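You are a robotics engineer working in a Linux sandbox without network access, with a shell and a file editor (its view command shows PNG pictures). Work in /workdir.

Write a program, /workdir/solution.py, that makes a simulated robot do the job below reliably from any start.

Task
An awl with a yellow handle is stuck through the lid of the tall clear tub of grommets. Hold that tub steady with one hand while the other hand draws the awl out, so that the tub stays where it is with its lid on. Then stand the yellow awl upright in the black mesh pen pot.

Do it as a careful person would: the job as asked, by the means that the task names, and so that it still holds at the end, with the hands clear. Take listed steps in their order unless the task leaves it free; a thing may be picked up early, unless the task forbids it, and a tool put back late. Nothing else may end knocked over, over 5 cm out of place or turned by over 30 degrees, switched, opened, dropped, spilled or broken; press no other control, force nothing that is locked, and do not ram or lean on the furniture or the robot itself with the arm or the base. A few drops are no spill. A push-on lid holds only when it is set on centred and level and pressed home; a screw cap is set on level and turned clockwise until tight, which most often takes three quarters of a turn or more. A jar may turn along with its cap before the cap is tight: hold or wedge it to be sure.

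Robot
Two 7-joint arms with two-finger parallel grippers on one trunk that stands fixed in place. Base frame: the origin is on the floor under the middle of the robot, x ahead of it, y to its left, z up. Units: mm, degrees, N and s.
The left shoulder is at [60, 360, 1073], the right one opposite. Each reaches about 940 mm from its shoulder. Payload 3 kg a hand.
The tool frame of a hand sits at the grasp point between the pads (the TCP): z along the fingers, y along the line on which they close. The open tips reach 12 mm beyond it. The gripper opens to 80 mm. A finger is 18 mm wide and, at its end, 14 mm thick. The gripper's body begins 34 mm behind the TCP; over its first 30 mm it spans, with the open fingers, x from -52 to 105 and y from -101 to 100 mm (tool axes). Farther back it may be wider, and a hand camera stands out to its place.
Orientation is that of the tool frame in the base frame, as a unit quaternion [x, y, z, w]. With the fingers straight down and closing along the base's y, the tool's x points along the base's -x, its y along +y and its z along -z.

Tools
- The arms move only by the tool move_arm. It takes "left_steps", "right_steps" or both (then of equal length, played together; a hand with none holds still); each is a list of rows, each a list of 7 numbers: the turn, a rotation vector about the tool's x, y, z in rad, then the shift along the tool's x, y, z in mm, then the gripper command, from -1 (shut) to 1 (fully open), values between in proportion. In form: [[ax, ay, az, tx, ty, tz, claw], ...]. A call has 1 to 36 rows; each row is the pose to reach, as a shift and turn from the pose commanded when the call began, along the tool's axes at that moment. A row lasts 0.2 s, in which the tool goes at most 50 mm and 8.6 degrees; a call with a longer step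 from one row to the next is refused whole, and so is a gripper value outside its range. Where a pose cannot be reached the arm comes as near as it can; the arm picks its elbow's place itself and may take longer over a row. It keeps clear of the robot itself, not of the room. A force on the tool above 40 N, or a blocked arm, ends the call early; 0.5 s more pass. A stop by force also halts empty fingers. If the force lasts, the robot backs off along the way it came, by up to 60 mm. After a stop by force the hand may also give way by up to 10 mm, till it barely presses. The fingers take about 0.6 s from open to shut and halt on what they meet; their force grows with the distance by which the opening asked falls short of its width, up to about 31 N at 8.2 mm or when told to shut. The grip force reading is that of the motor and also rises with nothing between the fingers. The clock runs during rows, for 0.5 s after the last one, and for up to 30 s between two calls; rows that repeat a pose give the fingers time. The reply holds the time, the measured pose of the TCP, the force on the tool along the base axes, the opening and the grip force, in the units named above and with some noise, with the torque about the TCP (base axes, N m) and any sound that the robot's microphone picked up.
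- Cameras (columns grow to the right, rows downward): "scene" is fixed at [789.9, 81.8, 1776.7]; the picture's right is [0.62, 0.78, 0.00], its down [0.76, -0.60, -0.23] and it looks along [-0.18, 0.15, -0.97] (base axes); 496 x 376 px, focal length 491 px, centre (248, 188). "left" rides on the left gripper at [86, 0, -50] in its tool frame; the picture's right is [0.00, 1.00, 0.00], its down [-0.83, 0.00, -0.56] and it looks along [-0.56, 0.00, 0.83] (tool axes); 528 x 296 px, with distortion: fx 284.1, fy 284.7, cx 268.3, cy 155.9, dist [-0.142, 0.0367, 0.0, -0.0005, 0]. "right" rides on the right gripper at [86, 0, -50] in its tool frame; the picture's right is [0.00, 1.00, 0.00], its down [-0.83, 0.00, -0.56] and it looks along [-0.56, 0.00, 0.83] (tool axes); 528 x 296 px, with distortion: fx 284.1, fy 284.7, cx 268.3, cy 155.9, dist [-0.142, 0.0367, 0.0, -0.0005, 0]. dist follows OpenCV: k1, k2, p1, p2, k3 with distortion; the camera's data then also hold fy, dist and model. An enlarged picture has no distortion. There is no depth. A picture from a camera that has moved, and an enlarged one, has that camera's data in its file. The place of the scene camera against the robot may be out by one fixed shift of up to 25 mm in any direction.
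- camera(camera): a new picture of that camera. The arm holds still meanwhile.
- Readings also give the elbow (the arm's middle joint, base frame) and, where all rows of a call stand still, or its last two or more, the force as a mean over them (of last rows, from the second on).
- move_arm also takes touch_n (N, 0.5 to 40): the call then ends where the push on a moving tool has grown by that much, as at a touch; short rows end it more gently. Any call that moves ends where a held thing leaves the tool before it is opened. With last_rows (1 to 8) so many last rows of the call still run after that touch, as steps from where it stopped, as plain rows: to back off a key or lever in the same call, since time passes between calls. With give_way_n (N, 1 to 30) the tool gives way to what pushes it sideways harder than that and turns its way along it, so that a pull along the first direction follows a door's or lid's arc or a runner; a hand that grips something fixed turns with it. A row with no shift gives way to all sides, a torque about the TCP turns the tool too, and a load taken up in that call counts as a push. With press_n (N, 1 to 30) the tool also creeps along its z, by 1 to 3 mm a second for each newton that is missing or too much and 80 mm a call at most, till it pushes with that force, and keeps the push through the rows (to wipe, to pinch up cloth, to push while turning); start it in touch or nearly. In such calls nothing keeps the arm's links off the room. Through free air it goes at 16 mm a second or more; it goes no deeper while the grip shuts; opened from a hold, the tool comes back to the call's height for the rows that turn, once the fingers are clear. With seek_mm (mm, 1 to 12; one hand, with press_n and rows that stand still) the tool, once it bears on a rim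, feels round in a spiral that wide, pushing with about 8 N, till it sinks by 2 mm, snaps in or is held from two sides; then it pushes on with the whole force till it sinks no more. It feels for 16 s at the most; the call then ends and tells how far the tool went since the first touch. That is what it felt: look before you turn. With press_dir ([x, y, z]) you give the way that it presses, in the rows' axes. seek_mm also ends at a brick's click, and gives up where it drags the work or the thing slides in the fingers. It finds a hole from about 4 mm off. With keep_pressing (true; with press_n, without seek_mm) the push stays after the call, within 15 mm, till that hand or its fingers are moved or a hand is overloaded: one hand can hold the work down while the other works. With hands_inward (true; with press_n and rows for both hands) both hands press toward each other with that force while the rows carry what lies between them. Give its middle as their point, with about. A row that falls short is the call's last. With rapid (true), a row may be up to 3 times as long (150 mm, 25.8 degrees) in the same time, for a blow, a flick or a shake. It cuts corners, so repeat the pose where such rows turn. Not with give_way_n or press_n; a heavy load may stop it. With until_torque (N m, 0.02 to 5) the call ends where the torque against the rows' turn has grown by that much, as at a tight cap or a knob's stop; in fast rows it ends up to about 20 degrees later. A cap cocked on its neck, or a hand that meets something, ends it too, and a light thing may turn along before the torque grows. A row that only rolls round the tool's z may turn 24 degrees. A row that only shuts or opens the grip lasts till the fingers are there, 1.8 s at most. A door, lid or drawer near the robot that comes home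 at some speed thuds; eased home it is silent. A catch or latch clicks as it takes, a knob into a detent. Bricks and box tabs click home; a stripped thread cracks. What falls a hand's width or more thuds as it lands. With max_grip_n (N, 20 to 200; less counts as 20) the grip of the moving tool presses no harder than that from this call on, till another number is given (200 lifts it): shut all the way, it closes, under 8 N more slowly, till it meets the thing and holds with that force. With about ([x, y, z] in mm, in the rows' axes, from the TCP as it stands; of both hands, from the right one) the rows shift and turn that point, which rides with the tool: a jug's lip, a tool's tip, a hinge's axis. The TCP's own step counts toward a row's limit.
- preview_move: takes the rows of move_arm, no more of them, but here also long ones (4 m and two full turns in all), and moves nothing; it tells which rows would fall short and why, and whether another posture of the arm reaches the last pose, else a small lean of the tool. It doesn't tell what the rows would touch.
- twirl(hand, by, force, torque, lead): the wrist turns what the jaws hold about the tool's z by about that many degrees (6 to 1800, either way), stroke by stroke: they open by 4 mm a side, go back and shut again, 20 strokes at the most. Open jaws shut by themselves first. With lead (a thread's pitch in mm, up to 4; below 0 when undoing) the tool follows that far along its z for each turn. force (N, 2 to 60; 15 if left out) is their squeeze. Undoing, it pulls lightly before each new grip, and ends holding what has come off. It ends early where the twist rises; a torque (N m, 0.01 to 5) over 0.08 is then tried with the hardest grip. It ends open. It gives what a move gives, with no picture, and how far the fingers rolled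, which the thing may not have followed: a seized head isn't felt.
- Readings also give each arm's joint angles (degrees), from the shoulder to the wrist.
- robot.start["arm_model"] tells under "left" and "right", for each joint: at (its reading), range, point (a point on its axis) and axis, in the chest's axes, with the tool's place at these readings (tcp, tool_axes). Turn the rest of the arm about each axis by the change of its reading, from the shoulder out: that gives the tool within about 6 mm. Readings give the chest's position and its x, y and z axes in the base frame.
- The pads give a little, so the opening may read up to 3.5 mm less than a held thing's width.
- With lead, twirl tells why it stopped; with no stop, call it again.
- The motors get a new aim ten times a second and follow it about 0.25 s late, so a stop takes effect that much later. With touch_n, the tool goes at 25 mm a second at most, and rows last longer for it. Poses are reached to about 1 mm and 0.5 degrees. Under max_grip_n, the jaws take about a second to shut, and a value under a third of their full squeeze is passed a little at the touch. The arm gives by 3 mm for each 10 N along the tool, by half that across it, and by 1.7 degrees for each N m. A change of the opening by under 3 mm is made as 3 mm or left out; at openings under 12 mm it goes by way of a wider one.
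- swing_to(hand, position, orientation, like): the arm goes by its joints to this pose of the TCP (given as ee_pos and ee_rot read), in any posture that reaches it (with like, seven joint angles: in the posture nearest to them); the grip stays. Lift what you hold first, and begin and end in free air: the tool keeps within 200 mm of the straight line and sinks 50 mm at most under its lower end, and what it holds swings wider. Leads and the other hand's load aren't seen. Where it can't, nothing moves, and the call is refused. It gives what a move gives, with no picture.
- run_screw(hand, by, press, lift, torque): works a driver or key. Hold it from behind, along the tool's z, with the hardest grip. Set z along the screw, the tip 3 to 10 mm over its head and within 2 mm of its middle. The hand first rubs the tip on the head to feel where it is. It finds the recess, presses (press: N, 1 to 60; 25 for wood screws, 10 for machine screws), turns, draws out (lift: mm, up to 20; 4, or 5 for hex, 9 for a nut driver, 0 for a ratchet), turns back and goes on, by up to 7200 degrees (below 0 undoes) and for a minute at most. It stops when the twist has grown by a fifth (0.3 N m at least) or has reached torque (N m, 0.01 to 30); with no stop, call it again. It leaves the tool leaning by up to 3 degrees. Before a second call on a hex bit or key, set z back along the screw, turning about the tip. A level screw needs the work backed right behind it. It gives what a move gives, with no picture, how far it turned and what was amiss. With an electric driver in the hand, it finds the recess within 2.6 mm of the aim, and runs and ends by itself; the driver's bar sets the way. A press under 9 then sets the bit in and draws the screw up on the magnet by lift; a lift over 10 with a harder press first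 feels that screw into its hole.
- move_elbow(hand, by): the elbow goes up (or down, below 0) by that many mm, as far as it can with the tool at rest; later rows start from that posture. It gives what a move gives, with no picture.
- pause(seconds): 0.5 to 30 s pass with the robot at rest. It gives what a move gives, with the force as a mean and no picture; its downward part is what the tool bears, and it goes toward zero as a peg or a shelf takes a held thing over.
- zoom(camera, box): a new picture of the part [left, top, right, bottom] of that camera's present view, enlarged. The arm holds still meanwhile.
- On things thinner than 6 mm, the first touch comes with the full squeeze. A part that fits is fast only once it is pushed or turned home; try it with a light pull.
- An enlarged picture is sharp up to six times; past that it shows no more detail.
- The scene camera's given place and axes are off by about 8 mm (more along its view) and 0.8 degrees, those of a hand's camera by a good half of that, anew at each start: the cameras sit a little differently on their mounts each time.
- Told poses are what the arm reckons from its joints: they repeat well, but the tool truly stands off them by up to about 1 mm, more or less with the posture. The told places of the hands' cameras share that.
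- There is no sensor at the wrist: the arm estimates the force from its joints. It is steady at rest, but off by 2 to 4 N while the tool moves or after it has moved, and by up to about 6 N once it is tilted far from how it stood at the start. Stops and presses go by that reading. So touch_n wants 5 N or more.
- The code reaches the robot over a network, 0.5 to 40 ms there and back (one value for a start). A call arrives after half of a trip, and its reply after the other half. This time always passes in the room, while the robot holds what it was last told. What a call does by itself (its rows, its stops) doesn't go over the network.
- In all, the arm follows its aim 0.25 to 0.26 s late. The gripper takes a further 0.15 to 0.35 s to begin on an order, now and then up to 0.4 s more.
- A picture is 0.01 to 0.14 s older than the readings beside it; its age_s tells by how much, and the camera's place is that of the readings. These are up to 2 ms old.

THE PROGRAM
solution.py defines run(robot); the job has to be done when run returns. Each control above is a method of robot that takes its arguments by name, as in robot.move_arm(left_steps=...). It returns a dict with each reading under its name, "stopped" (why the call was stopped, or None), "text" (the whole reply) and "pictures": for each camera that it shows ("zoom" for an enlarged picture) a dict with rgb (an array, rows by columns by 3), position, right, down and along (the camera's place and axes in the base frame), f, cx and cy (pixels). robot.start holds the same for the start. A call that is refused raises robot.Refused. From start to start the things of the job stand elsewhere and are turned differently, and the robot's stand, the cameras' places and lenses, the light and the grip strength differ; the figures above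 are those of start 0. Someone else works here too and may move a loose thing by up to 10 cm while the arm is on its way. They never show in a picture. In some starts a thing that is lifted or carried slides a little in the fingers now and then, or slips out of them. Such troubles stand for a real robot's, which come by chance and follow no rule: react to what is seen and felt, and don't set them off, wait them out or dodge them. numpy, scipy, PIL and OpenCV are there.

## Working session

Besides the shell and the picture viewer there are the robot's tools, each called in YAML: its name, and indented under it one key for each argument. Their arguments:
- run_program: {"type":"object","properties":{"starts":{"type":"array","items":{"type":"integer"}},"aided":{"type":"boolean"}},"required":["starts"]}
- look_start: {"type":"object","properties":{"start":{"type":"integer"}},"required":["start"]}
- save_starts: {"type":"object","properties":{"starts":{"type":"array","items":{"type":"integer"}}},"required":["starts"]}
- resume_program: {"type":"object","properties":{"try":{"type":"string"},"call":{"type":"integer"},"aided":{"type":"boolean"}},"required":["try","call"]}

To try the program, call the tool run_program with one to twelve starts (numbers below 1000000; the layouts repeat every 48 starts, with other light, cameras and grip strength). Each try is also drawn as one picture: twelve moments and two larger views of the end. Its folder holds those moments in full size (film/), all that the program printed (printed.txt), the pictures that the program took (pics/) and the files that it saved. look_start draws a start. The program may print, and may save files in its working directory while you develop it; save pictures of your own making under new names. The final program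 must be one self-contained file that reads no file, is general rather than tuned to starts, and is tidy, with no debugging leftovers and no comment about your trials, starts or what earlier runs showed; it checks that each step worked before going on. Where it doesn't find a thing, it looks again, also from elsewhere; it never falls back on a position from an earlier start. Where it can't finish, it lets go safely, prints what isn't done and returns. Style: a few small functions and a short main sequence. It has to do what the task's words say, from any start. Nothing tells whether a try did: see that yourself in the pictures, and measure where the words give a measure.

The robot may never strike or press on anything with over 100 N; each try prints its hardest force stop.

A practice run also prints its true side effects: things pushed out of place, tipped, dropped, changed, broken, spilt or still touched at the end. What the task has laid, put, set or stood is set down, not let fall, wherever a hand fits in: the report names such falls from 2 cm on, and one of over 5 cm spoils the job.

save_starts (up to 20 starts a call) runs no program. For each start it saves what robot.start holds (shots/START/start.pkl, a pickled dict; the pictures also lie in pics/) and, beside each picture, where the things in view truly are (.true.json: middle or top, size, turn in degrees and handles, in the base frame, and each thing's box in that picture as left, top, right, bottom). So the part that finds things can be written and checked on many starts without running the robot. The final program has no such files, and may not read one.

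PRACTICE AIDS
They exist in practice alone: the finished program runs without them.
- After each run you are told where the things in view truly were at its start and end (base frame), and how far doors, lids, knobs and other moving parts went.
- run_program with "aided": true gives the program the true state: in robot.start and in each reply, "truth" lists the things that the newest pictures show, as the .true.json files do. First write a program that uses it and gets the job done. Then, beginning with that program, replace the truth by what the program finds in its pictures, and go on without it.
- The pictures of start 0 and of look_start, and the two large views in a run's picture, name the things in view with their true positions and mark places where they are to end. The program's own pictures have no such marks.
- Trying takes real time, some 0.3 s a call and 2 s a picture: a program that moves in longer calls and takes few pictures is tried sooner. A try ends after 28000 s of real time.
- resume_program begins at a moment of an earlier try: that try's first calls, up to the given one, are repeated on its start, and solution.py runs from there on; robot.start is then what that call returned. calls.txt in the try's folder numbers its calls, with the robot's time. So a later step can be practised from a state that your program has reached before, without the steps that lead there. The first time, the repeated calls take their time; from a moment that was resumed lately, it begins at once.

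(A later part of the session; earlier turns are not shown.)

```bash
cd /workdir; wc -l dev/main.py; cat dev/main.py | sed -n 1,420p
```

```text
834 dev/main.py
"""Hold the tub of grommets, draw the awl out of its lid and stand the awl in the pen pot."""
import contextlib
import itertools
from collections import namedtuple

import cv2
import numpy as np
from scipy.optimize import least_squares
from scipy.spatial.distance import cdist
from scipy.spatial.transform import Rotation as Rot

UP = np.array([0.0, 0.0, 1.0])
SIDE = {"left": 1, "right": -1}
OTHER = {"left": "right", "right": "left"}

# Sizes in mm; heights count from the table.
TABLE_GUESS = 760
LID_TOP, LID_RADIUS = 106, 49
POT_TOP, POT_RADIUS, POT_FLOOR = 98, 40, 5
AWL_LENGTH, HANDLE_LENGTH, HANDLE_WIDTH, NEEDLE_WIDTH = 111, 40, 11, 2
AWL_IN_TUB = np.outer([4 + AWL_LENGTH, 4], UP)
LIFT = 125
LEAN, SLUMP = 11, 38
TRUNK = [0, 0, 2000, 170]

# How things look: (colour, height, inner radius, outer radius, weight) of level rings on one axis.
Look = namedtuple("Look", "name least rings")
HANDLE = Look("awl", 0.5, [("yellow", height, 0, 4, 0.625) for height in (117, 105, 92, 80)] + [("yellow", 110, 12, 20, -1.5)])
TUB = Look("tub", 0.6, HANDLE.rings + [("grey", 20, 0, 32, 0.3)])
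POT = Look("pen pot", 0.16, [("lively", 5, 0, 37, -1.3), ("lively", 5, 42, 50, 0.3),
                            ("lively", 95, 37, 40, -2), ("lively", 95, 42, 45, 1), ("lively", 95, 32, 35, 1)])
CLUTTER = Look("clutter", 0.4, [("black", 0, 0, 60, 1)])

# Viewpoints of the left hand (x, y, azimuth, tilt); the right hand mirrors them.
VIEWPOINTS = [(620, 280, -65, -5), (650, 300, 0, 0), (460, 250, 0, 0), (470, 230, 0, -25), (600, 220, 35, -30), (580, 410, 90, -20)]
PARKING = (380, 560, 32, 0)
VIEW_HEIGHT, WAIT_HEIGHT, CARRY_HEIGHT = 370, 300, 245
ROUNDS = 24

# Grips on the lying awl: distances from the handle's end, skews, half turns and tilts of the hand.
# Only the first kind can stand the awl in the pot; the others serve to move it.
ON_HANDLE, ON_NEEDLE, TILTS = (4, 15, 28), (55, 75, 100), (-55, -45, -30, -15, 0, 15)
GRIPS = [((6,), (0,), (0,), (-45, -30, -15)),
         (ON_HANDLE, (0,), (0, 180), TILTS),
         (ON_NEEDLE, (0,), (0, 180), TILTS),
         (ON_HANDLE + ON_NEEDLE, (-10, 10, -20, 20, -30, 30), (0, 180), TILTS)]


def log(*a):  # DEBUG
    print(*a, file=open("log.txt", "a"))  # DEBUG


class Setback(Exception):
    """A step did not work out, so the hands withdraw and the table is looked over again."""


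class BadGrip(Setback):
    """The awl cannot be stood in the pot as it is held now."""


def heading(azimuth):
    return np.array([np.cos(np.radians(azimuth)), np.sin(np.radians(azimuth)), 0.0])


def tool(angles):
    """Fingers down, tilted toward an azimuth (the camera trails on the other side), then rolled: (azimuth, tilt, roll)."""
    return Rot.from_euler("ZYZ", np.array(angles) * [1, -1, 1] + [0, 180, 0], degrees=True)


# ---------------------------------------------------------------- seeing

class View:
    """A hand camera's picture, with the camera's mounting error taken out."""

    def __init__(self, picture, hand, mount):
        self.picture, self.hand = picture, hand
        self.position, self.axes = self.pose(mount)
        red, green, blue = cv2.split(picture["rgb"].astype(np.float32))
        shade, steel = np.log(green + 10), 1.3 * np.log(blue + 10) - np.log(red + 10)
        warm = np.clip((red - blue) / (0.7 * max(np.percentile(red - blue, 80), 20)), 0, 1)
        light = np.clip(1.6 + 2 * np.log((red + 10) / (np.percentile(red, 80) + 10)), 0, 1)
        self.colours = {
            "yellow": np.clip((green - blue) / (green + blue + 20), 0, 1) * np.clip((red - green) / (0.15 * green + 1), 0, 1),
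            "grey": 1 - warm,
            "lively": (warm + light) / 2,
            "black": red < 0.4 * np.percentile(red, 80),
            "steel": steel - cv2.GaussianBlur(steel, (0, 0), 2),
            "pattern": shade - cv2.GaussianBlur(shade, (0, 0), 10)}

    def pose(self, mount):
        axes = np.c_[self.picture["right"], self.picture["down"], self.picture["along"]]
        return self.picture["position"] + axes @ mount[:3], axes @ Rot.from_rotvec(mount[3:], degrees=True).as_matrix()

    def plan(self, colour, points):
        """The colour seen at a grid of points; NaN outside the picture and behind the fingers."""
        c, ray = self.picture, (points - self.position) @ self.axes
        x, y = (ray[..., i] / np.maximum(ray[..., 2], 1e-3) for i in (0, 1))
        r2, (k1, k2, p1, p2, k3) = x * x + y * y, c["dist"]
        gain = 1 + r2 * (k1 + r2 * (k2 + r2 * k3))
        u = c["cx"] - 0.5 + c["f"] * (x * gain + 2 * p1 * x * y + p2 * (r2 + 2 * x * x))
        v = c["cy"] - 0.5 + c["fy"] * (y * gain + 2 * p2 * x * y + p1 * (r2 + 2 * y * y))
        u[(r2 > 2) | (y > 0.28)] = -9
        return cv2.remap(np.float32(self.colours[colour]), np.float32(u), np.float32(v), cv2.INTER_LINEAR, borderValue=np.nan)


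def grid(centre, half_x, half_y, step):
    x, y = np.meshgrid(np.arange(-half_x, half_x, step), np.arange(-half_y, half_y, step), indexing="ij")
    return centre + np.dstack([x, y, 0 * x])


def calibrate(views):
    """The cameras' mounting errors and the table's height that make the cloth's pattern agree in all views."""
    table, maps, matches = grid(np.array([650.0, 0, TABLE_GUESS]), 300, 550, 2), [], []
    for view in views:
        pattern = view.plan("pattern", table)
        maps.append((view, np.uint8(np.clip(128 + 100 * np.nan_to_num(pattern), 0, 255)),
                     cv2.erode(np.uint8(np.isfinite(pattern)), np.ones((25, 25)))))
    for (a, map_a, seen_a), (b, map_b, seen_b) in itertools.combinations(maps, 2):
        spots = cv2.goodFeaturesToTrack(map_a, 150, 0.1, 12, mask=seen_a & seen_b)
        if spots is not None:
            twins, found, error = cv2.calcOpticalFlowPyrLK(map_a, map_b, spots, None, winSize=(21, 21), maxLevel=2)
            good = (found[:, 0] == 1) & (error[:, 0] < 20)
            matches.append([(v, (table[0, 0] + 2 * np.c_[p[good, 0, ::-1], np.zeros(good.sum())] - v.position) @ v.axes)
                            for v, p in ((a, spots), (b, twins))])

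    def on_table(x, view, rays):
        position, axes = view.pose(x[:6] if view.hand == "left" else x[6:12])
        rays = rays @ axes.T
        return (position[:2] + rays[:, :2] * (TABLE_GUESS + x[12] - position[2]) / rays[:, 2:]).ravel()

    def misfit(x):
        return np.concatenate([on_table(x, *a) - on_table(x, *b) for a, b in matches] + [x / (([3] * 3 + [0.3] * 3) * 2 + [20])])

    x = least_squares(misfit, least_squares(misfit, np.zeros(13), loss="soft_l1").x, loss="cauchy", f_scale=1.5).x
    return {"left": x[:6], "right": x[6:12]}, TABLE_GUESS + x[12]


def likeness(views, look, places):
    """How much the views look as if the thing stood at each place of the grid."""
    step, total, count = places[1, 0, 0] - places[0, 0, 0], 0, 0
    for view in views:
        score, seen = 0, True
        for colour, height, inner, outer, weight in look.rings:
            span = step * np.arange(-(outer // step) - 1, outer // step + 2)
            radius = np.hypot(span[:, None], span)
            ring = np.clip((outer - radius) / step + 0.5, 0, 1) * (np.clip((radius - inner) / step + 0.5, 0, 1) if inner else 1)
            plan = view.plan(colour, places + height * UP)
            share, value = (cv2.filter2D(m, -1, ring / ring.sum()) for m in (np.float32(np.isfinite(plan)), np.nan_to_num(plan)))
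            score, seen = score + weight * value / np.maximum(share, 0.1), seen & (share > 0.75)
        total, count = total + seen * score, count + seen
    return total / (count + 0.5)


def find(views, look, near, within, taken=np.inf):
    """The point on the table under the thing, within reach of `near` and off a taken place; None if it is not there."""
    places = grid(near, within + 55, within + 55, 0.5 if within < 50 else 2)
    allowed = (np.linalg.norm(places - near, axis=2) <= within) & (np.linalg.norm(places - taken, axis=2) > 70)
    score = likeness(views, look, places) * allowed
    log("find", look.name, within, places.reshape(-1, 3)[score.argmax()].round(1), round(score.max(), 2))  # DEBUG
    return places.reshape(-1, 3)[score.argmax()] if score.max() > look.least else None


def locate(views, look, *where):
    place = find(views, look, *where)
    if place is None:
        raise Setback(f"the {look.name} is not to be seen where it was looked for")
    return place


def gained(views, earlier, colour, points):
    """How much more of the colour the views show at these points than the earlier ones did."""
    now, then = (np.ma.masked_invalid([view.plan(colour, points) for view in group]).mean(0) for group in (views, earlier))
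    return (now - then).filled(0)


def leaning(pot, azimuth, lean, off_centre):
    """The two ends of an awl that stands in the pot and passes the rim's height so far off centre, toward the azimuth."""
    along = tool((azimuth, -lean, 0)).apply(-UP)
    tip = pot + POT_TOP * UP + off_centre * heading(azimuth) - (POT_TOP - POT_FLOOR) * along / along[2]
    return tip + np.outer([AWL_LENGTH, 0], along)


def find_in_pot(views, earlier, pot):
    """Whether the awl's handle stands above the rim, and on which side; None unless all views show it in the pot."""
    fits = []
    for azimuth, (lean, off_centre, start) in itertools.product(range(0, 360, 4), ((LEAN, 30, 3), (20, 33, 3), (SLUMP, 36, 17))):
        end, tip = leaning(pot, azimuth, lean, off_centre)
        part = end + np.outer(np.arange(start, start + 20, 3) / AWL_LENGTH, tip - end)
        fits.append((min(gained([view], earlier, "yellow", part[None]).mean() for view in views), lean < SLUMP, azimuth))
    score, upright, azimuth = max(fits)
    log("in pot", upright, azimuth, round(max(f[0] for f in fits if f[1]), 2), round(max(f[0] for f in fits if not f[1]), 2))  # DEBUG
    return (upright, azimuth) if score > 0.25 else None


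def find_fallen(views, earlier, middle):
    """The awl's two ends, handle first, if it has come to lie on the table."""
    places = grid(middle + HANDLE_WIDTH / 2 * UP, 400, 700, 2)
    blob = cv2.GaussianBlur(gained(views, earlier, "yellow", places), (0, 0), 4)
    centres, fits = grid(places.reshape(-1, 3)[blob.argmax()], 10, 10, 1).reshape(-1, 1, 3), []
    for azimuth in range(0, 360, 2):
        ends, along = centres - HANDLE_LENGTH / 2 * heading(azimuth), np.outer(np.arange(1, 108, 2), heading(azimuth))
        handle = gained(views, earlier, "yellow", ends + along[:20]).mean(1)
        needle = gained(views, earlier, "steel", ends + along[22:] - 2 * UP).mean(1)
        best = (handle + needle).argmax()
        fits.append((handle[best] + needle[best], handle[best], azimuth, ends[best, 0]))
    _, score, azimuth, end = max(fits)
    log("fallen", end, azimuth, round(score, 2), round(blob.max(), 2), "middle", (end + 55.5 * heading(azimuth)).round())  # DEBUG
    if score < 0.22:
        raise Setback("the awl is not to be seen")
    return end + np.outer([0, AWL_LENGTH], heading(azimuth))


# ---------------------------------------------------------------- planning

def lattice(xs, ys, zs):
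    """A box as a cluster of small balls (x, y, z, radius)."""
    spans = (np.linspace(low + 3, high - 3, 2 + int((high - low) / 16)) for low, high in (xs, ys, zs))
    return [(*point, 5) for point in itertools.product(*spans)]


HAND = np.array(lattice((-20, 20), (-101, 101), (-110, -34)) + lattice((-52, -30), (-15, 15), (-82, -46))
                + lattice((-9, 9), (-35, 35), (-34, 12))
                + [(91, y, -67, 16) for y in (-8, 8)] + [(x, 0, -92, 14) for x in (35, 50, 65)]
                + [(0, 0, z, 48) for z in (-140, -170, -200, -250)] + [(-45, y, -130, 26) for y in (-45, 45)])
Scene = namedtuple("Scene", "tub pot clutter")
Load = namedtuple("Load", "hand slant tip width")
Route = namedtuple("Route", "hand points angles joints margin balls")


class Arm:
    """An arm's kinematics, for many postures at once."""

    def __init__(self, start, hand):
        model, chest = start["arm_model"][hand], np.array(start["chest position"])
        self.hand, self.zero, (self.low, self.high) = hand, np.array(model["at"]), np.array(model["range"]).T
        self.points, self.axes = model["point"] + chest, np.array(model["axis"])
        self.tcp, self.rotation = model["tcp"] + chest, Rot.from_matrix(np.array(model["tool_axes"]).T)

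    def forward(self, joints):
        turn, shift, points, axes = Rot.identity(len(joints)), 0, [], []
        for point, axis, angle in zip(self.points, self.axes, (joints - self.zero).T):
            points.append(turn.apply(point) + shift)
            axes.append(turn.apply(axis))
            turn = turn * Rot.from_rotvec(np.outer(angle, axis), degrees=True)
            shift = points[-1] - turn.apply(point)
        return turn.apply(self.tcp) + shift, turn * self.rotation, np.stack(points, 1), np.stack(axes, 1)

    def inverse(self, positions, rotations, joints):
        """Joint angles near the given ones, and how many degrees they keep from the joints' limits."""
        for _ in range(30):
            tcp, rotation, points, axes = self.forward(joints)
            error = np.c_[(positions - tcp) / 300, (rotations * rotation.inv()).as_rotvec()]
            jacobian = np.dstack([np.cross(axes, tcp[:, None] - points) / 300, axes])
            damped = jacobian.transpose(0, 2, 1) @ jacobian + 1e-3 * np.eye(6)
            step = np.degrees(jacobian @ np.linalg.solve(damped, error[..., None]))[..., 0]
            joints = joints + step / np.maximum(1, abs(step).max(1, keepdims=True) / 25)
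            joints[:, 6] = (joints[:, 6] - self.low[6] + 16) % 360 + self.low[6] - 16
            joints = np.clip(joints, self.low - 16, self.high + 16)
        room = np.minimum(joints - self.low, self.high - joints) - [0, 0, 0, 22, 0, 0, 0]
        return joints, np.where(np.linalg.norm(error, axis=1) < 0.005, room.min(1), -99)

    def balls(self, joints):
        """Hand and forearm as balls (x, y, z, radius)."""
        tcp, rotation, points, axes = self.forward(joints)
        forearms = np.linspace(points[:, 4] - 35 * SIDE[self.hand] * axes[:, 5], points[:, 3], 7, axis=1)
        return [np.vstack([hand_balls(*pose), np.c_[forearm, np.full(7, 68)]]) for *pose, forearm in zip(tcp, rotation, forearms)]

    def routes(self, options, posts, table):
        """The reachable ones among lists of (point, angles), with their margins to joint limits and standing things."""
        options = [poses for poses in options if all(gap_to_posts(hand_balls(p, tool(a)), posts) > 5 for p, a in poses)]
        if not options:
            return []
        wrists, options = zip(*itertools.product((0, 130, -130), options))
        points, angles = np.array(options, float).transpose(2, 0, 1, 3)
        away = points[:, 0] - self.points[0]
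        joints = np.array([[0, 30, 0, 100, wrist, 60, 0] for wrist in wrists], float)
        joints[:, 0] = np.degrees(np.arctan2(away[:, 1], away[:, 0])) * self.axes[0, 2]
        postures, room = [], 99
        for i in range(points.shape[1]):
            joints, left = self.inverse(points[:, i], tool(angles[:, i]), joints)
            postures.append(joints)
            room = np.minimum(room, left)
        routes = []
        for i in np.flatnonzero(room > 3):
            joints = np.array(postures)[:, i]
            balls = self.balls(joints)
            margin = min(2 * room[i], 90 - abs(joints[0, 2]), gap_to_posts(np.vstack(balls), posts), (balls[0][-7:, 2] - 68 - table).min())
            routes.append(Route(self.hand, points[i], angles[i], joints, margin, balls))
        return [route for route in routes if route.margin > 5]


def hand_balls(position, rotation):
    return np.c_[position + rotation.apply(HAND[:, :3]), HAND[:, 3]]


def gap_to_posts(balls, posts):
    """The least distance from the balls to upright cylinders (x, y, top, radius)."""
    beside = np.maximum(cdist(balls[:, :2], posts[:, :2]) - posts[:, 3], 0)
    return (np.hypot(beside, np.maximum(balls[:, 2:3] - posts[:, 2], 0)) - balls[:, 3:]).min()


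def gap_between(a, b):
    return (cdist(a[:, :3], b[:, :3]) - a[:, 3:] - b[:, 3]).min()


def post(foot, height, radius):
    return [[*(foot + height * UP), radius]]


def from_above(end, over, azimuth, tilt):
    """Last pose first: the end of a reach, its beginning, and a lookout from which the camera sees the place."""
    lookout = over - (45 + 1.5 * tilt) * heading(azimuth)
    return [(end, (azimuth, tilt, 0)), (end + LIFT * UP, (azimuth, tilt, 0)), (lookout, (azimuth, tilt / 3, 0))]


def straight_down(end, angles, *further):
    return [(end + move, angles) for move in (0, LIFT * UP, (LIFT + 85) * UP, *further)]


def hold_options(tub):
    """Ways to clasp the tub's top edge: the hand is rolled, one finger on the lid, the other on the wall."""
    for azimuth, roll in itertools.product(range(-110, 111, 5), (45, -45, 135, -135)):
        ahead, low_side = heading(azimuth), -np.sign(np.tan(np.radians(roll))) * heading(azimuth + 90)
        end = tub + (LID_TOP + 1) * UP - 44 * ahead + 9 * low_side
        yield [(end + up * UP - back * ahead, (azimuth, 72, roll)) for up, back in ((-8, 0), (0, 45), (120, 45), (200, 155))]


def draw_options(tub):
    for azimuth, tilt in itertools.product(range(0, 360, 15), (0, -15, 15, -30, 30, -45, 45)):
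        yield from_above(tub + (LID_TOP + 13) * UP, tub + WAIT_HEIGHT * UP, azimuth, tilt)


def way_clear(scene, awl):
    """The shift that brings a lying awl out from under the rims of tub and pot."""
    shift = np.zeros(3)
    for foot, radius in ((scene.tub, LID_RADIUS), (scene.pot, POT_RADIUS)):
        away = min((np.linspace(*awl, 20) - foot) * [1, 1, 0], key=np.linalg.norm)
        shift += away * max(0, (radius + 9) / np.linalg.norm(away) - 1)
    return shift


def pick_options(scene, awl, grips):
    """Ways to take the lying awl, which the closing fingers turn into line with them, and to shift it clear."""
    azimuth = np.degrees(np.arctan2(*(awl[0] - awl[1])[1::-1]))
    for distance, skew, turn, tilt in itertools.product(*grips):
        spot = awl[0] - distance * heading(azimuth)
        shift = way_clear(scene, spot + np.outer([distance, distance - AWL_LENGTH], heading(azimuth + skew)))
        if np.linalg.norm(shift) < 22:
            yield straight_down(spot + 10 * UP, (azimuth + skew + turn, tilt, 0), shift)


def slumped_options(pot, azimuth):
    """Ways to reach into the pot for the handle of an awl that has slid down toward the azimuth."""
    return [straight_down(pot + 13 * heading(azimuth) + 80 * UP, angles) for angles in ((azimuth, 12, 0), (azimuth + 180, -12, 0))]


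def lay_options(scene, load):
    """Ways to lay the awl down as flat as the grip allows, handle toward the robot, in line with the foremost thing."""
    turn, tilt = (180, load.slant + 90) if load.slant < -60 else (0, max(load.slant - 90, -55))
    for y, azimuth in itertools.product(range(-400, 401, 50), (135, 180, 225)):
        tip = np.array([min(scene.tub[0], scene.pot[0]) + 60, y, scene.pot[2] + HANDLE_WIDTH / 2])
        yield straight_down(tip - tool((azimuth + turn, tilt, 0)).apply(load.tip), (azimuth + turn, tilt, 0))


def stand_options(pot, load):
    """Ways to set the tip on the pot's floor so that the handle leans just a little against the rim."""
    for azimuth, lean in itertools.product(range(0, 360, 15), (LEAN, -LEAN)):
        tip, tilt = leaning(pot, azimuth + 180 * (lean > 0), LEAN, POT_RADIUS - 12)[1], lean + load.slant
        if abs(tilt) < max(45, abs(load.slant)) and load.width == HANDLE_WIDTH:
            grasp = tip - tool((azimuth, tilt, 0)).apply(load.tip)
            yield from_above(grasp, pot + CARRY_HEIGHT * UP, azimuth, tilt)


def obstacles(scene, *things, slack=0):
    sizes = {"tub": (LID_TOP, LID_RADIUS - slack), "pot": (POT_TOP, POT_RADIUS - slack)}
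    return np.vstack([scene.clutter] + [post(getattr(scene, thing), *sizes[thing]) for thing in things])


def openness(scene, place):
    """How good a place this is for the awl: clear of tub and pot, yet near the pot."""
    to_tub, to_pot = np.linalg.norm([scene.tub, scene.pot] - place, axis=1)
    return min(to_tub, to_pot, 240) - 0.2 * to_pot


def stand_route(arms, joints, scene, load):
    """A roomy way to the pot with the hand fairly upright and no wide turn from these joint angles."""
    routes = arms[load.hand].routes(stand_options(scene.pot, load), obstacles(scene, "tub"), scene.pot[2])
    return max(routes, key=lambda r: min(r.margin, 20) - 0.3 * abs(r.angles[0, 1]) - 0.05 * abs(r.joints[2] - joints).max(), default=None)


def lay_routes(arms, joints, scene, load):
    """Ways to lay the awl down in the open, the best first."""
    routes = arms[load.hand].routes(lay_options(scene, load), obstacles(scene, "tub", "pot"), scene.pot[2])
    return sorted(routes, key=lambda r: 0.05 * abs(r.joints[2] - joints).max() - min(r.margin, 20) - openness(scene, r.points[0]))


def regrip_route(arms, joints, scene, load):
    """A way to lay the awl down where it can be taken up with a good grip."""
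    for lay in lay_routes(arms, joints, scene, load):
        tip = lay.points[0] + tool(lay.angles[0]).apply(load.tip)
        awl = tip + np.outer([AWL_LENGTH, 0], heading(lay.angles[0, 0] + 180 * (load.slant < -60)))
        if plan_pick(arms, scene, awl, pick_options(scene, awl, GRIPS[0]), obstacles(scene, "tub", "pot"), stand_route):
            return lay
    return None


def load_of(route, position, awl):
    """How the awl, given by its two ends, sits in the hand: its slant to the fingers, its tip in tool axes, its width there."""
    end, tip = tool(route.angles[0]).inv().apply(awl - position) * [1, 0, 1]
    width = HANDLE_WIDTH if np.linalg.norm(end) < HANDLE_LENGTH else NEEDLE_WIDTH
    return Load(route.hand, round(np.degrees(np.arctan2(tip[0] - end[0], tip[2] - end[2]))), tip, width)


def keep_apart(arm, parked, hold, draw):
    """Whether the holder can come in under the waiting drawer, and the drawer then come down beside it."""
    way_in = arm.balls(np.linspace(parked, hold.joints[-1], 6))
    return (gap_between(hold.balls[0], draw.balls[0]) > 5 and gap_between(np.vstack(hold.balls), draw.balls[1]) > 15
            and all(gap_between(balls, draw.balls[-1]) > 25 for balls in hold.balls + way_in))
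```

```bash
cd /workdir; sed -n 420,900p dev/main.py
```

```text
def plan_draw(arms, parked, scene):
    """Which hand holds the tub, and how, and how the other one takes the awl."""
    posts, table, plans = obstacles(scene, "pot"), scene.tub[2], []
    for holder, drawer in OTHER.items():
        draws = arms[drawer].routes(draw_options(scene.tub), posts, table)
        loads = {d.angles[0, 1]: load_of(d, d.points[0], scene.tub + AWL_IN_TUB) for d in draws}
        stands = {tilt: stand_route(arms, parked[drawer], scene, load) for tilt, load in loads.items()}
        for hold, draw in itertools.product(arms[holder].routes(hold_options(scene.tub), posts, table), draws):
            azimuth, tilt, _ = draw.angles[0]
            if stands[tilt] and abs(heading(hold.angles[0, 0]) @ heading(azimuth)) > 0.4:
                margin = min(hold.margin, draw.margin)
                plans.append((min(margin, 25) + 0.03 * margin - 0.4 * abs(tilt), hold, draw))
    for _, hold, draw in sorted(plans, key=lambda plan: -plan[0]):
        if keep_apart(arms[hold.hand], parked[hold.hand], hold, draw):
            return hold, draw
    raise Setback("the tub and the pot cannot be reached together")


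def plan_pick(arms, scene, awl, options, posts, onward):
    """The best of these ways to take the awl with a grip that has an onward route; None if there is none."""
    options = list(options)
    picks = [pick for arm in arms.values() for pick in arm.routes(options, posts, scene.pot[2])]
    for pick in sorted(picks, key=lambda r: 0.3 * r.angles[0, 1] - min(r.margin, 20) - 0.03 * r.margin):
        if onward(arms, pick.joints[1], scene, load_of(pick, pick.points[0], awl)):
            return pick
    return None


def plan_looks(arm, scene):
    """Two roomy viewpoints on different sides of the pot."""
    options = [[(scene.pot + VIEW_HEIGHT * UP - 110 * heading(azimuth), (azimuth, 0, 0))] for azimuth in range(0, 360, 20)]
    pairs = itertools.combinations(arm.routes(options, obstacles(scene), scene.pot[2]), 2)
    return max(pairs, key=lambda p: min(np.linalg.norm(p[0].points - p[1].points), 200) + 3 * min(p[0].margin, p[1].margin, 30)
               - 0.2 * abs(np.vstack([p[0].joints, p[1].joints])[:, 4:]).max(), default=())


# ---------------------------------------------------------------- moving

class Rig:
    """The robot, with its last readings and what it has learnt and done so far."""

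    def __init__(self, robot):
        self.robot, self.now = robot, robot.start
        self.arms = {hand: Arm(robot.start, hand) for hand in SIDE}
        self.mounts, self.table, self.first_views = {hand: np.zeros(6) for hand in SIDE}, TABLE_GUESS, None
        self.opening = {hand: 80 for hand in SIDE}
        self.reaches = []
        self.scene, self.load, self.drawn = None, None, False

    def position(self, hand):
        return np.array(self.now[hand + "_ee_pos"], float)

    def joints(self, hand):
        return np.array(self.now[hand + "_joint angles"], float)

    def gap(self, hand):
        return self.now[hand + "_finger_gap"]

    def slipped(self):
        return "left the tool" in str(self.now["stopped"])

    def rows(self, hand, shifts, turns=None, **options):
        turns = np.zeros_like(shifts) if turns is None else turns.as_rotvec()
        rows = np.c_[turns, shifts, np.full(len(shifts), self.opening[hand] / 40 - 1)]
        self.now = self.robot.move_arm(**{hand + "_steps": rows.tolist()}, **options)
        if self.slipped() and self.carries(hand):
            self.load = None
        return not self.now["stopped"]

    def into_tool(self, hand):
        return Rot.from_quat(self.now[hand + "_ee_rot"]).inv()

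    def pressing(self, hand, force):
        return {"press_n": force, "press_dir": list(self.into_tool(hand).apply(-UP))}

    def slide(self, hand, target, step=30, **options):
        """Go straight to the target; False if something stopped the hand."""
        shift = self.into_tool(hand).apply(target - self.position(hand))
        count = int(min(np.linalg.norm(shift) / step + 1, 36))
        done = self.rows(hand, np.linspace(0 * shift, shift, count + 1)[1:], **options)
        if not done or np.linalg.norm(self.position(hand) - target) > 2: log("slide", hand, (self.position(hand) - target).round(1), self.now[hand + "_contact_force"], self.gap(hand), self.now["stopped"])  # DEBUG
        return done

    def go(self, hand, target, step=30, **options):
        if not self.slide(hand, target, step, **options) or np.linalg.norm(self.position(hand) - target) > 5:
            raise Setback("the awl has slipped" if self.slipped() else f"the {hand} hand did not get through")

    def swing(self, hand, position, angles, joints):
        self.now = self.robot.swing_to(hand=hand, position=list(position), orientation=list(tool(angles).as_quat()), like=list(joints))
        if abs(joints - self.joints(hand)).max() > 15: print("swing", hand, np.round(joints), self.joints(hand), self.now["stopped"])  # DEBUG
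        if self.now["stopped"]:
            raise Setback(f"the {hand} arm was stopped")

    def enter(self, route, index=-1):
        self.swing(route.hand, route.points[index], route.angles[index], route.joints[index])

    def carry(self, route, index=-1):
        """Bring the awl to this pose of the route gently and in a straight line."""
        hand, point, joints = route.hand, route.points[index], route.joints[index]
        count = 2 + int(max(np.linalg.norm(point - self.position(hand)) / 20, abs(joints - self.joints(hand)).sum() / 7))
        points = np.linspace(self.position(hand), point, count)
        turns = self.arms[hand].forward(np.linspace(self.joints(hand), joints, count))[1]
        for part in (slice(first, first + 24) for first in range(1, count, 24)):
            done = self.rows(hand, self.into_tool(hand).apply(points[part] - self.position(hand)), self.into_tool(hand) * turns[part])
            self.check_load()
            if not done:
                raise Setback(f"the {hand} arm was stopped")
        log("carry", count, (self.position(hand) - point).round(1), round(np.degrees((self.into_tool(hand) * turns[-1]).magnitude()), 1), (self.joints(hand) - joints).round())  # DEBUG
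        if np.linalg.norm(self.position(hand) - point) > 5 or (self.into_tool(hand) * turns[-1]).magnitude() > 0.03:
            self.enter(route, index)

    def jaws(self, hand, opening):
        self.opening[hand] = opening
        self.rows(hand, np.zeros((5, 3)))

    def touch(self, hand, target, what):
        """Feel the way to a surface that should lie a little short of the target."""
        if self.slide(hand, target, 1.5, touch_n=5):
            raise Setback(f"the {hand} hand did not meet {what}")

    def look(self, hand):
        return View(self.robot.camera(camera=hand)["pictures"][hand], hand, self.mounts[hand])

    def visit(self, hand, x, y, azimuth, tilt):
        position, angles = np.array([x, y * SIDE[hand], self.table + VIEW_HEIGHT]), (azimuth * SIDE[hand], tilt, 0)
        joints, _ = self.arms[hand].inverse(position, tool([angles]), np.array([[15.0, 0, 0, 110, 0, 70, 0]]))
        self.swing(hand, position, angles, joints[0])

    def reach(self, hand, opening):
        """Note that the hand goes down among the things; the list returned takes the points of its way back."""
        self.reaches.append((hand, opening, []))
        return self.reaches[-1][2]

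    def back_out(self):
        """The hand that went in last lets go of all but a carried awl and leaves the way it came."""
        hand, opening, way_back = self.reaches.pop()
        if not self.carries(hand):
            self.jaws(hand, opening)
        for point in reversed(way_back):
            if not self.slide(hand, point, 10):
                self.slide(hand, point, 10)
        return hand

    def withdraw(self):
        hands = [self.back_out() for _ in list(self.reaches)]
        for hand in dict.fromkeys(hands[::-1] + list(SIDE)):
            if not self.carries(hand):
                self.visit(hand, *PARKING)

    def carrying(self):
        """Whether the awl is still between the fingers that took it."""
        if self.load and abs(self.gap(self.load.hand) - self.load.width) > 4:
            self.load = None
        return self.load is not None

    def carries(self, hand):
        return self.carrying() and self.load.hand == hand

    def check_load(self):
        if not self.carrying():
            raise Setback("the awl is not in the fingers")


# ---------------------------------------------------------------- the job

def trace(rig, hand, tag):  # DEBUG
    if "truth" in rig.robot.start:  # DEBUG
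        T = {t["name"]: t for t in rig.robot.camera(camera=hand)["truth"]}  # DEBUG
        a = T.get("grommet awl")  # DEBUG
        log("trace", tag, "t", rig.now["t"], "gap", rig.gap(hand), "F", rig.now[hand + "_contact_force"], a and (rig.into_tool(hand).apply(a["centre"] - rig.position(hand)).round(1), a["centre"], a["tilt"]), [(np.int32(T[k]["centre"]).tolist(), int(T[k]["yaw"])) for k in ("tall tub", "tall tub lid") if k in T])  # DEBUG


def survey(rig, shift):
    """Look over the table with both hands, from viewpoints shifted forward by so much."""
    views = []
    for (x, *rest), hand in itertools.product(VIEWPOINTS, SIDE):
        rig.visit(hand, x + shift, *rest)
        views.append(rig.look(hand))
    if rig.first_views is None:
        rig.mounts, rig.table = calibrate(views)
        views = rig.first_views = [View(view.picture, view.hand, rig.mounts[view.hand]) for view in views]
    return views


def make_out(views, middle, tub):
    pot, places = locate(views, POT, middle, 620, tub), grid(middle, 400, 900, 15)
    places = places[likeness(views, CLUTTER, places) > CLUTTER.least]
    places = places[(places[:, 0] > min(tub[0], pot[0])) & (cdist(places, [tub, pot]).min(1) > 130)]
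    return Scene(tub, pot, np.vstack([TRUNK] + [post(place, 170, 20) for place in places]))


def tub_shift(rig, scene, hand):
    return locate([rig.look(hand)], HANDLE, scene.tub, 12) - scene.tub


def hold_tub(rig, scene, hold, draw):
    """Clasp the tub's edge and press it down, guided by the camera of the hand that waits above."""
    hand = hold.hand
    rig.jaws(hand, 50)
    rig.enter(draw)
    rig.enter(hold)
    way_back = rig.reach(hand, 50)
    for point, step in ((hold.points[2], 30), (hold.points[1], 8)):
        way_back.append(rig.position(hand))
        rig.go(hand, point + tub_shift(rig, scene, draw.hand), step, touch_n=10 if step < 10 else 40)
    end = hold.points[0] + tub_shift(rig, scene, draw.hand)
    trace(rig, draw.hand, "before hold")  # DEBUG
    way_back += [rig.position(hand), end + 12 * UP]
    rig.go(hand, end + 8 * UP, 5, touch_n=10)
    rig.touch(hand, end - 8 * UP, "the lid")
    for rig.opening[hand] in np.arange(50, 33, -3.2):
        rig.rows(hand, np.zeros((7, 3)), keep_pressing=True, **rig.pressing(hand, 16))
        if rig.now[hand + "_gripper_force"] > 7.5:
            break
    log("hold", (rig.position(hand) - end).round(1), rig.now[hand + "_contact_force"], rig.gap(hand), rig.now[hand + "_gripper_force"])  # DEBUG
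    if rig.now[hand + "_contact_force"][2] < 10 or abs(rig.position(hand) - end).max() > 6:
        raise Setback("the tub is not held")


def come_down(rig, route, opening, shift=0, feel=True):
    """Come straight down to the route's end, where the fingertips feel for the surface beside the awl."""
    hand, (end, above) = route.hand, route.points[:2] + shift
    rig.jaws(hand, opening)
    rig.enter(route, 1)
    rig.reach(hand, opening).append(above)
    rig.go(hand, above)
    rig.go(hand, end + 20 * feel * UP, 8, touch_n=10)
    if feel:
        rig.touch(hand, end - 10 * UP, "the surface beside the awl")


def take_awl(rig, route, awl, shift=0):
    """Grip the awl, shift it along the table if need be, and lift it straight up."""
    hand = route.hand
    rig.jaws(hand, 0)
    rig.load = load_of(route, rig.position(hand), awl)
    log("take", (rig.position(hand) - route.points[0]).round(1), rig.load.slant, rig.load.tip.round(1))  # DEBUG
    trace(rig, hand, "pinched")  # DEBUG
    rig.check_load()
    if np.any(shift):
        rig.go(hand, rig.position(hand) + shift + 2 * UP, 4)
    rig.go(hand, rig.position(hand) + LIFT * UP, 8)
    rig.reaches.pop()
    trace(rig, hand, "lifted")  # DEBUG


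def draw_awl(rig, scene):
    hold, draw = plan_draw(rig.arms, {hand: rig.joints(hand) for hand in SIDE}, scene)
    log("plan", hold.hand, hold.angles[0], int(hold.margin), draw.angles[0], int(draw.margin))  # DEBUG
    hold_tub(rig, scene, hold, draw)
    shift = tub_shift(rig, scene, draw.hand)
    trace(rig, draw.hand, "held")  # DEBUG
    come_down(rig, draw, 28, shift)
    rig.scene, rig.drawn = scene._replace(tub=scene.tub + shift), True
    take_awl(rig, draw, rig.scene.tub + AWL_IN_TUB)
    rig.withdraw()
    trace(rig, draw.hand, "let go")  # DEBUG


def pick_up_awl(rig, scene, awl):
    """Take the awl up from the table; where it lies too badly for a good grip, move it into the open instead."""
    posts = obstacles(scene, "tub", "pot", slack=3)
    for grips in GRIPS:
        route = plan_pick(rig.arms, scene, awl, pick_options(scene, awl, grips), posts, stand_route if grips is GRIPS[0] else regrip_route)
        if route:
            break
    else:
        raise Setback("the awl lies where no hand gets at it")
    log("pick" if grips is GRIPS[0] else "move", route.hand, route.points[0].round(), route.angles[0], int(route.margin), GRIPS.index(grips), (route.points[3] - route.points[0]).round())  # DEBUG
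    rig.enter(route, 2)
    come_down(rig, route, 28)
    take_awl(rig, route, awl, route.points[3] - route.points[0])
    if grips is not GRIPS[0]:
        lay_awl(rig, scene)


def take_from_pot(rig, scene, azimuth):
    """Take out the awl, which has slid down in the pot, so that it can be stood up anew."""
    awl = leaning(scene.pot, azimuth, SLUMP, POT_RADIUS - 4)
    route = plan_pick(rig.arms, scene, awl, slumped_options(scene.pot, azimuth), obstacles(scene, "tub"), stand_route)
    if route is None:
        raise Setback("no hand gets at the awl that has slid down in the pot")
    log("slumped", route.hand, route.points[0].round(), route.angles[0], int(route.margin))  # DEBUG
    rig.enter(route, 2)
    come_down(rig, route, 19, feel=False)
    take_awl(rig, route, awl)


def lay_awl(rig, scene):
    """Lay the awl down in the open, where it can be taken up with a better grip."""
    hand = rig.load.hand
    state = rig.arms, rig.joints(hand), scene, rig.load
    lay = regrip_route(*state) or next(iter(lay_routes(*state)), None)
    if lay is None:
        raise Setback("there is no room to lay the awl down")
    end, _, above = lay.points
    log("lay", end.round(), lay.angles[0], int(lay.margin))  # DEBUG
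    rig.carry(lay)
    rig.reach(hand, 28).append(above)
    rig.go(hand, end + 40 * UP, 15)
    rig.slide(hand, end - 10 * UP, 2.5, touch_n=7)
    trace(rig, hand, "laid")  # DEBUG
    rig.load = None
    rig.back_out()


def come_over_pot(rig, scene):
    """Bring the awl over the pot, following the pot if it stands elsewhere by now; the route and its correction."""
    hand = rig.load.hand
    for _ in range(3):
        rig.check_load()
        route = stand_route(rig.arms, rig.joints(hand), scene, rig.load)
        if route is None:
            raise BadGrip("this grip does not bring the awl into the pot")
        log("stand", route.angles[0], int(route.margin))  # DEBUG
        rig.carry(route)
        view = rig.look(hand)
        pot = locate([view], POT, scene.pot, 130, scene.tub)
        if np.linalg.norm(pot - scene.pot) < 10:
            trace(rig, hand, "lookout")  # DEBUG
            rig.carry(route, 1)
            return route, locate([view, rig.look(hand)], POT, pot, 12) - scene.pot
        scene = scene._replace(pot=pot)
    raise Setback("the pot does not stay in one place")


def stand_awl(rig, scene):
    """Lower the awl until its tip bears on the pot's floor, and let it lean against the rim."""
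    route, shift = come_over_pot(rig, scene)
    hand, (end, entry) = route.hand, route.points[:2] + shift
    trace(rig, hand, "entry")  # DEBUG
    way_back = rig.reach(hand, 20)
    way_back.append(entry)
    rig.go(hand, entry)
    if not rig.slide(hand, end + 15 * UP, 8, touch_n=8) or rig.slide(hand, end - 8 * UP, 1.5, touch_n=5):
        rig.check_load()
        raise BadGrip("the awl did not come down on the floor of the pot")
    log("down", (rig.position(hand) - end).round(1))  # DEBUG
    trace(rig, hand, "down")  # DEBUG
    rig.check_load()
    rig.load = None
    rig.jaws(hand, 16)
    way_back.append(rig.position(hand) + 40 * UP)
    rig.back_out()
    trace(rig, hand, "stood")  # DEBUG


def look_into_pot(rig):
    """Look from two sides whether the awl is upright in the pot, and where it leans; None if it is not seen in there."""
    hand, views = "left" if rig.scene.pot[1] > 0 else "right", []
    for viewpoint in plan_looks(rig.arms[hand], rig.scene):
        rig.enter(viewpoint)
        views.append(rig.look(hand))
    rig.withdraw()
    pot = find(views, POT, rig.scene.pot, 130, rig.scene.tub) if views else None
    if pot is None:
        return None
    rig.scene = rig.scene._replace(pot=locate(views, POT, pot, 12))
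    return find_in_pot(views, rig.first_views, rig.scene.pot)


def fetch_awl(rig, shift):
    """Look over the table and take the awl from where it is."""
    views, middle = survey(rig, shift), np.array([600.0, 0, rig.table])
    tub = find(views, TUB, rig.scene.tub, 20) if rig.drawn else locate(views, TUB, middle, 620)
    rig.scene = make_out(views, middle, rig.scene.tub if tub is None else tub)
    rig.withdraw()
    if tub is not None:
        draw_awl(rig, rig.scene)
    elif not rig.carrying():
        pick_up_awl(rig, rig.scene, find_fallen(views, rig.first_views, middle))


def work_round(rig, number):
    """Do what is still to be done; True once the awl is seen to stand in the pot."""
    if number:
        rig.withdraw()
    in_pot = look_into_pot(rig) if rig.drawn and not rig.carrying() else None
    if in_pot is None:
        fetch_awl(rig, (0, 40, -40)[number % 3])
    elif in_pot[0]:
        return True
    else:
        take_from_pot(rig, rig.scene, in_pot[1])
    if rig.carrying():
        try:
            stand_awl(rig, rig.scene)
        except BadGrip as setback:
            print(f"Changing the grip, because {setback}.")
            put_away(rig)
    return False


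def put_away(rig):
    """Take both hands back and lay down an awl that is still in the fingers."""
    rig.withdraw()
    if rig.carrying():
        lay_awl(rig, rig.scene)
        rig.withdraw()


def run(robot):
    rig = Rig(robot)
    for number in range(ROUNDS):
        try:
            if work_round(rig, number):
                print("Done: the awl stands in the pen pot.")
                return
        except (Setback, robot.Refused) as setback:
            print(f"Looking again, because {setback}.")
            log("SETBACK", rig.now["t"], setback, rig.now["stopped"])  # DEBUG
    with contextlib.suppress(Setback, robot.Refused):
        put_away(rig)
    print("Not done: the awl is not seen to stand in the pen pot." if rig.drawn else "Not done: the awl is not drawn out.")
```

```bash
cd /workdir; cat dev/ed.py; echo ----; cat dev/t29.py; echo ----; cat dev/t30.py; echo ----; cat dev/t3.py; echo ---; cat dev/lg.sh dev/sum.sh dev/rec.sh; ls runs | tail -15
```

```text
class E:
    def __init__(s,f='/workdir/dev/main.py'): s.f=f; s.s=open(f).read()
    def rep(s,a,b):
        assert s.s.count(a)==1,(s.s.count(a),a); s.s=s.s.replace(a,b)
    def between(s,a,b,new):
        assert s.s.count(a)==1,(s.s.count(a),a)
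        i=s.s.index(a); j=s.s.index(b,i); s.s=s.s[:i]+new+s.s[j:]
    def save(s): compile(s.s,s.f,'exec'); open(s.f,'w').write(s.s)
----
import sys; sys.path.insert(0,'/workdir/dev')
from data3 import *
OLD=Look("pen pot", 0.28, [("grey", 5, 0, 37, 0.6), ("grey", 5, 42, 50, -0.6), ("grey", 97, 37, 40, 1),("grey", 97, 42, 45, -0.5), ("grey", 97, 32, 35, -0.5)])
R=[]
for s,(d,fs,n) in sorted(dirs().items()):
    if s in (11,14,71,52): continue
    get,z=surveyed(d,fs,n); tub,pot=layout(s%48); k=0
    for i in range(n,min(len(fs),n+14)):
        c=load(fs[i][:-4]); r=np.r_[pot,z+50]-c['position']
        if np.linalg.norm(r[:2])>260 or r@c['along']/np.linalg.norm(r)<0.9: continue
        v=get(i); P=grid(np.r_[pot,z],186,186,1); dist=np.linalg.norm(P[...,:2]-pot,axis=2); ok=(dist<130)&(np.linalg.norm(P[...,:2]-tub,axis=2)>70); row=[s,i]
        for L in (OLD,POT):
            S=likeness([v],L,P)*ok; t=S*(dist<10); row+=[t.max(),(S*(dist>15)).max(),dist.ravel()[t.argmax()]]
        if row[2]>0: R.append(row+[c['position'][2]-z]); 
R=np.array(R); np.save('/tmp/R.npy',R); np.set_printoptions(suppress=True,linewidth=150)
print(len(R)); print(np.percentile(R[:,2:],[0,5,25,50,75,95,100],axis=0).round(2)); print(R[np.argsort(R[:,5])[:12]].round(2))
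----
import sys; sys.path.insert(0,'/workdir/dev')
from data3 import *
OLD=Look("pen pot", 0.28, [("grey", 5, 0, 37, 0.6), ("grey", 5, 42, 50, -0.6), ("grey", 97, 37, 40, 1),("grey", 97, 42, 45, -0.5), ("grey", 97, 32, 35, -0.5)])
def L(h,dr,hf=5): return Look('p',.16,[("lively", hf, 0, 37, -1.3), ("lively", hf, 42, 50, 0.3),("lively", h, 37+dr, 40+dr, -2), ("lively", h, 42+dr, 45+dr, 1), ("lively", h, 32+dr, 35+dr, 1)])
LS={'old':OLD,'97':L(97,0),'95':L(95,0),'99':L(99,0),'97+1':L(97,1),'97-1':L(97,-1)}
R=[]
for s,(d,fs,n) in sorted(dirs().items()):
    if s in (11,14,71,52): continue
    get,z=surveyed(d,fs,n); tub,pot=layout(s%48); k=0
    for i in range(n,min(len(fs),n+11)):
        c=load(fs[i][:-4]); r=np.r_[pot,z+50]-c['position']
        if np.linalg.norm(r[:2])>260 or r@c['along']/np.linalg.norm(r)<0.9 or not 230<c['position'][2]-z<340: continue
        v=get(i); P=grid(np.r_[pot,z],67,67,.5); dist=np.linalg.norm(P[...,:2]-pot,axis=2); u=r[:2]/np.linalg.norm(r[:2]); row=[]
        for look in LS.values():
            S=likeness([v],look,P)*(dist<10); e=P.reshape(-1,3)[S.argmax(),:2]-pot; row.append([S.max(),e@u,e@[-u[1],u[0]],np.linalg.norm(e),z-760,s])
        if row[0][0]>0.25: R.append(row)
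R=np.array(R); np.set_printoptions(suppress=True,linewidth=150); print(len(R))
for j,k in enumerate(LS): print(k,'mean',R[:,j,:5].mean(0).round(2),'sd',R[:,j,:5].std(0).round(2),'p95/max',np.percentile(R[:,j,3],[90,100]).round(1),'corr z',np.corrcoef(R[:,j,1],R[:,j,4])[0,1].round(2))
----
import sys,time,pickle; sys.path.insert(0,'/workdir/dev')
from main import *
from layouts import layout
d=pickle.load(open('/workdir/shots/0/start.pkl','rb'))
arms={h:Arm(d,h) for h in SIDE}
x,y,a,t=PARKING
parked={h:arms[h].inverse(np.array([x,y*SIDE[h],1130.]),tool([(a*SIDE[h],t,0)]),np.array([[15.0, 0, 0, 110, 0, 70, 0]]))[0][0] for h in SIDE}
def show(s,tub,pot):
    sc=Scene(np.r_[tub,760],np.r_[pot,760],np.array([TRUNK],float)); t=time.time()
    try:
        h,dr=plan_draw(arms,parked,sc); st=stand_route(arms,dr.joints[1],sc,load_of(dr,dr.points[0],sc.tub+AWL_IN_TUB))
        print(s,tub,pot,h.hand,h.angles[0,[0,2]],'m%d'%h.margin,'| draw',dr.angles[0,:2],'m%d'%dr.margin,'gap %d'%gap_between(h.balls[0],dr.balls[0]),'| stand',st.angles[0,:2],'m%d'%st.margin,'t%.1f'%(time.time()-t),flush=True)
    except Setback as e: print(s,e)
if __name__=='__main__':
  for s in (map(int,sys.argv[1:]) if sys.argv[1:] else range(48)): show(s,*layout(s))
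---
#!/bin/bash
# usage: lg.sh run start
sed 's/array//g; s/\.0\b//g; s/the force on the tool changed by as much as was asked.*/touch/; s/; the commanded pose.*//; s/  */ /g; s/\[ /[/g' /workdir/runs/$1_start$2/log.txt | cut -c1-175
#!/bin/bash
# usage: sum.sh run
for d in /workdir/runs/$1_start*; do s=${d##*start}; echo -n "$s: "; /workdir/dev/lg.sh $1 $s | grep "^plan\|^hold\|before hold\|let go\|^down\|stood\|^in pot" | sed 's/trace \(before hold\|let go\) t.*\[(\[/\1 ([/; s/trace stood.*\], \([0-9]*\)).*\[(.*/stood \1/; s/trace stood.*\], \([0-9]*\)) \[\]/stood \1/; s/\(in pot ([0-9]*\).*/\1)/' | tr '\n' ';' | cut -c1-330; echo; done
#!/bin/bash
# usage: rec.sh run  -> one line of recovery events per start
for d in /workdir/runs/$1_start*; do s=${d##*start}; echo -n "$s: "; /workdir/dev/lg.sh $1 $s | grep "^fallen\|^pick\|^move\|^rake\|^slumped\|^lay\|^SETBACK\|stood\|left the tool" | grep -v "^SETBACK.*left the tool" | sed 's/^fallen.*\] \([0-9]*\) \([0-9.]*\) [0-9.]* middle \[\([-0-9]*\)\. \([-0-9]*\).*/@\3,\4\/\1/; s/^\(pick\|move\|rake\|slumped\|lay\) \(.\)[a-z]* \[.*\] \[\([-0-9]*\)\. \([-0-9]*\).*\] \(.*\)/\1-\2(\3,\4)/; s/.*left the tool.*/LOST/; s/^SETBACK [0-9.]* \(the .\{0,28\}\).*/!\1/; s/trace stood.*\], \([0-9]*\)) \[.*/stood\1/' | uniq | tr '\n' ' ' | cut -c1-${2:-420}; echo; done
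041_start81
041_start91
041_start92
041_start94
041_start95
042_start139
042_start187
042_start53
042_start56
042_start58
042_start59
042_start62
042_start65
042_start67
042_start91
```

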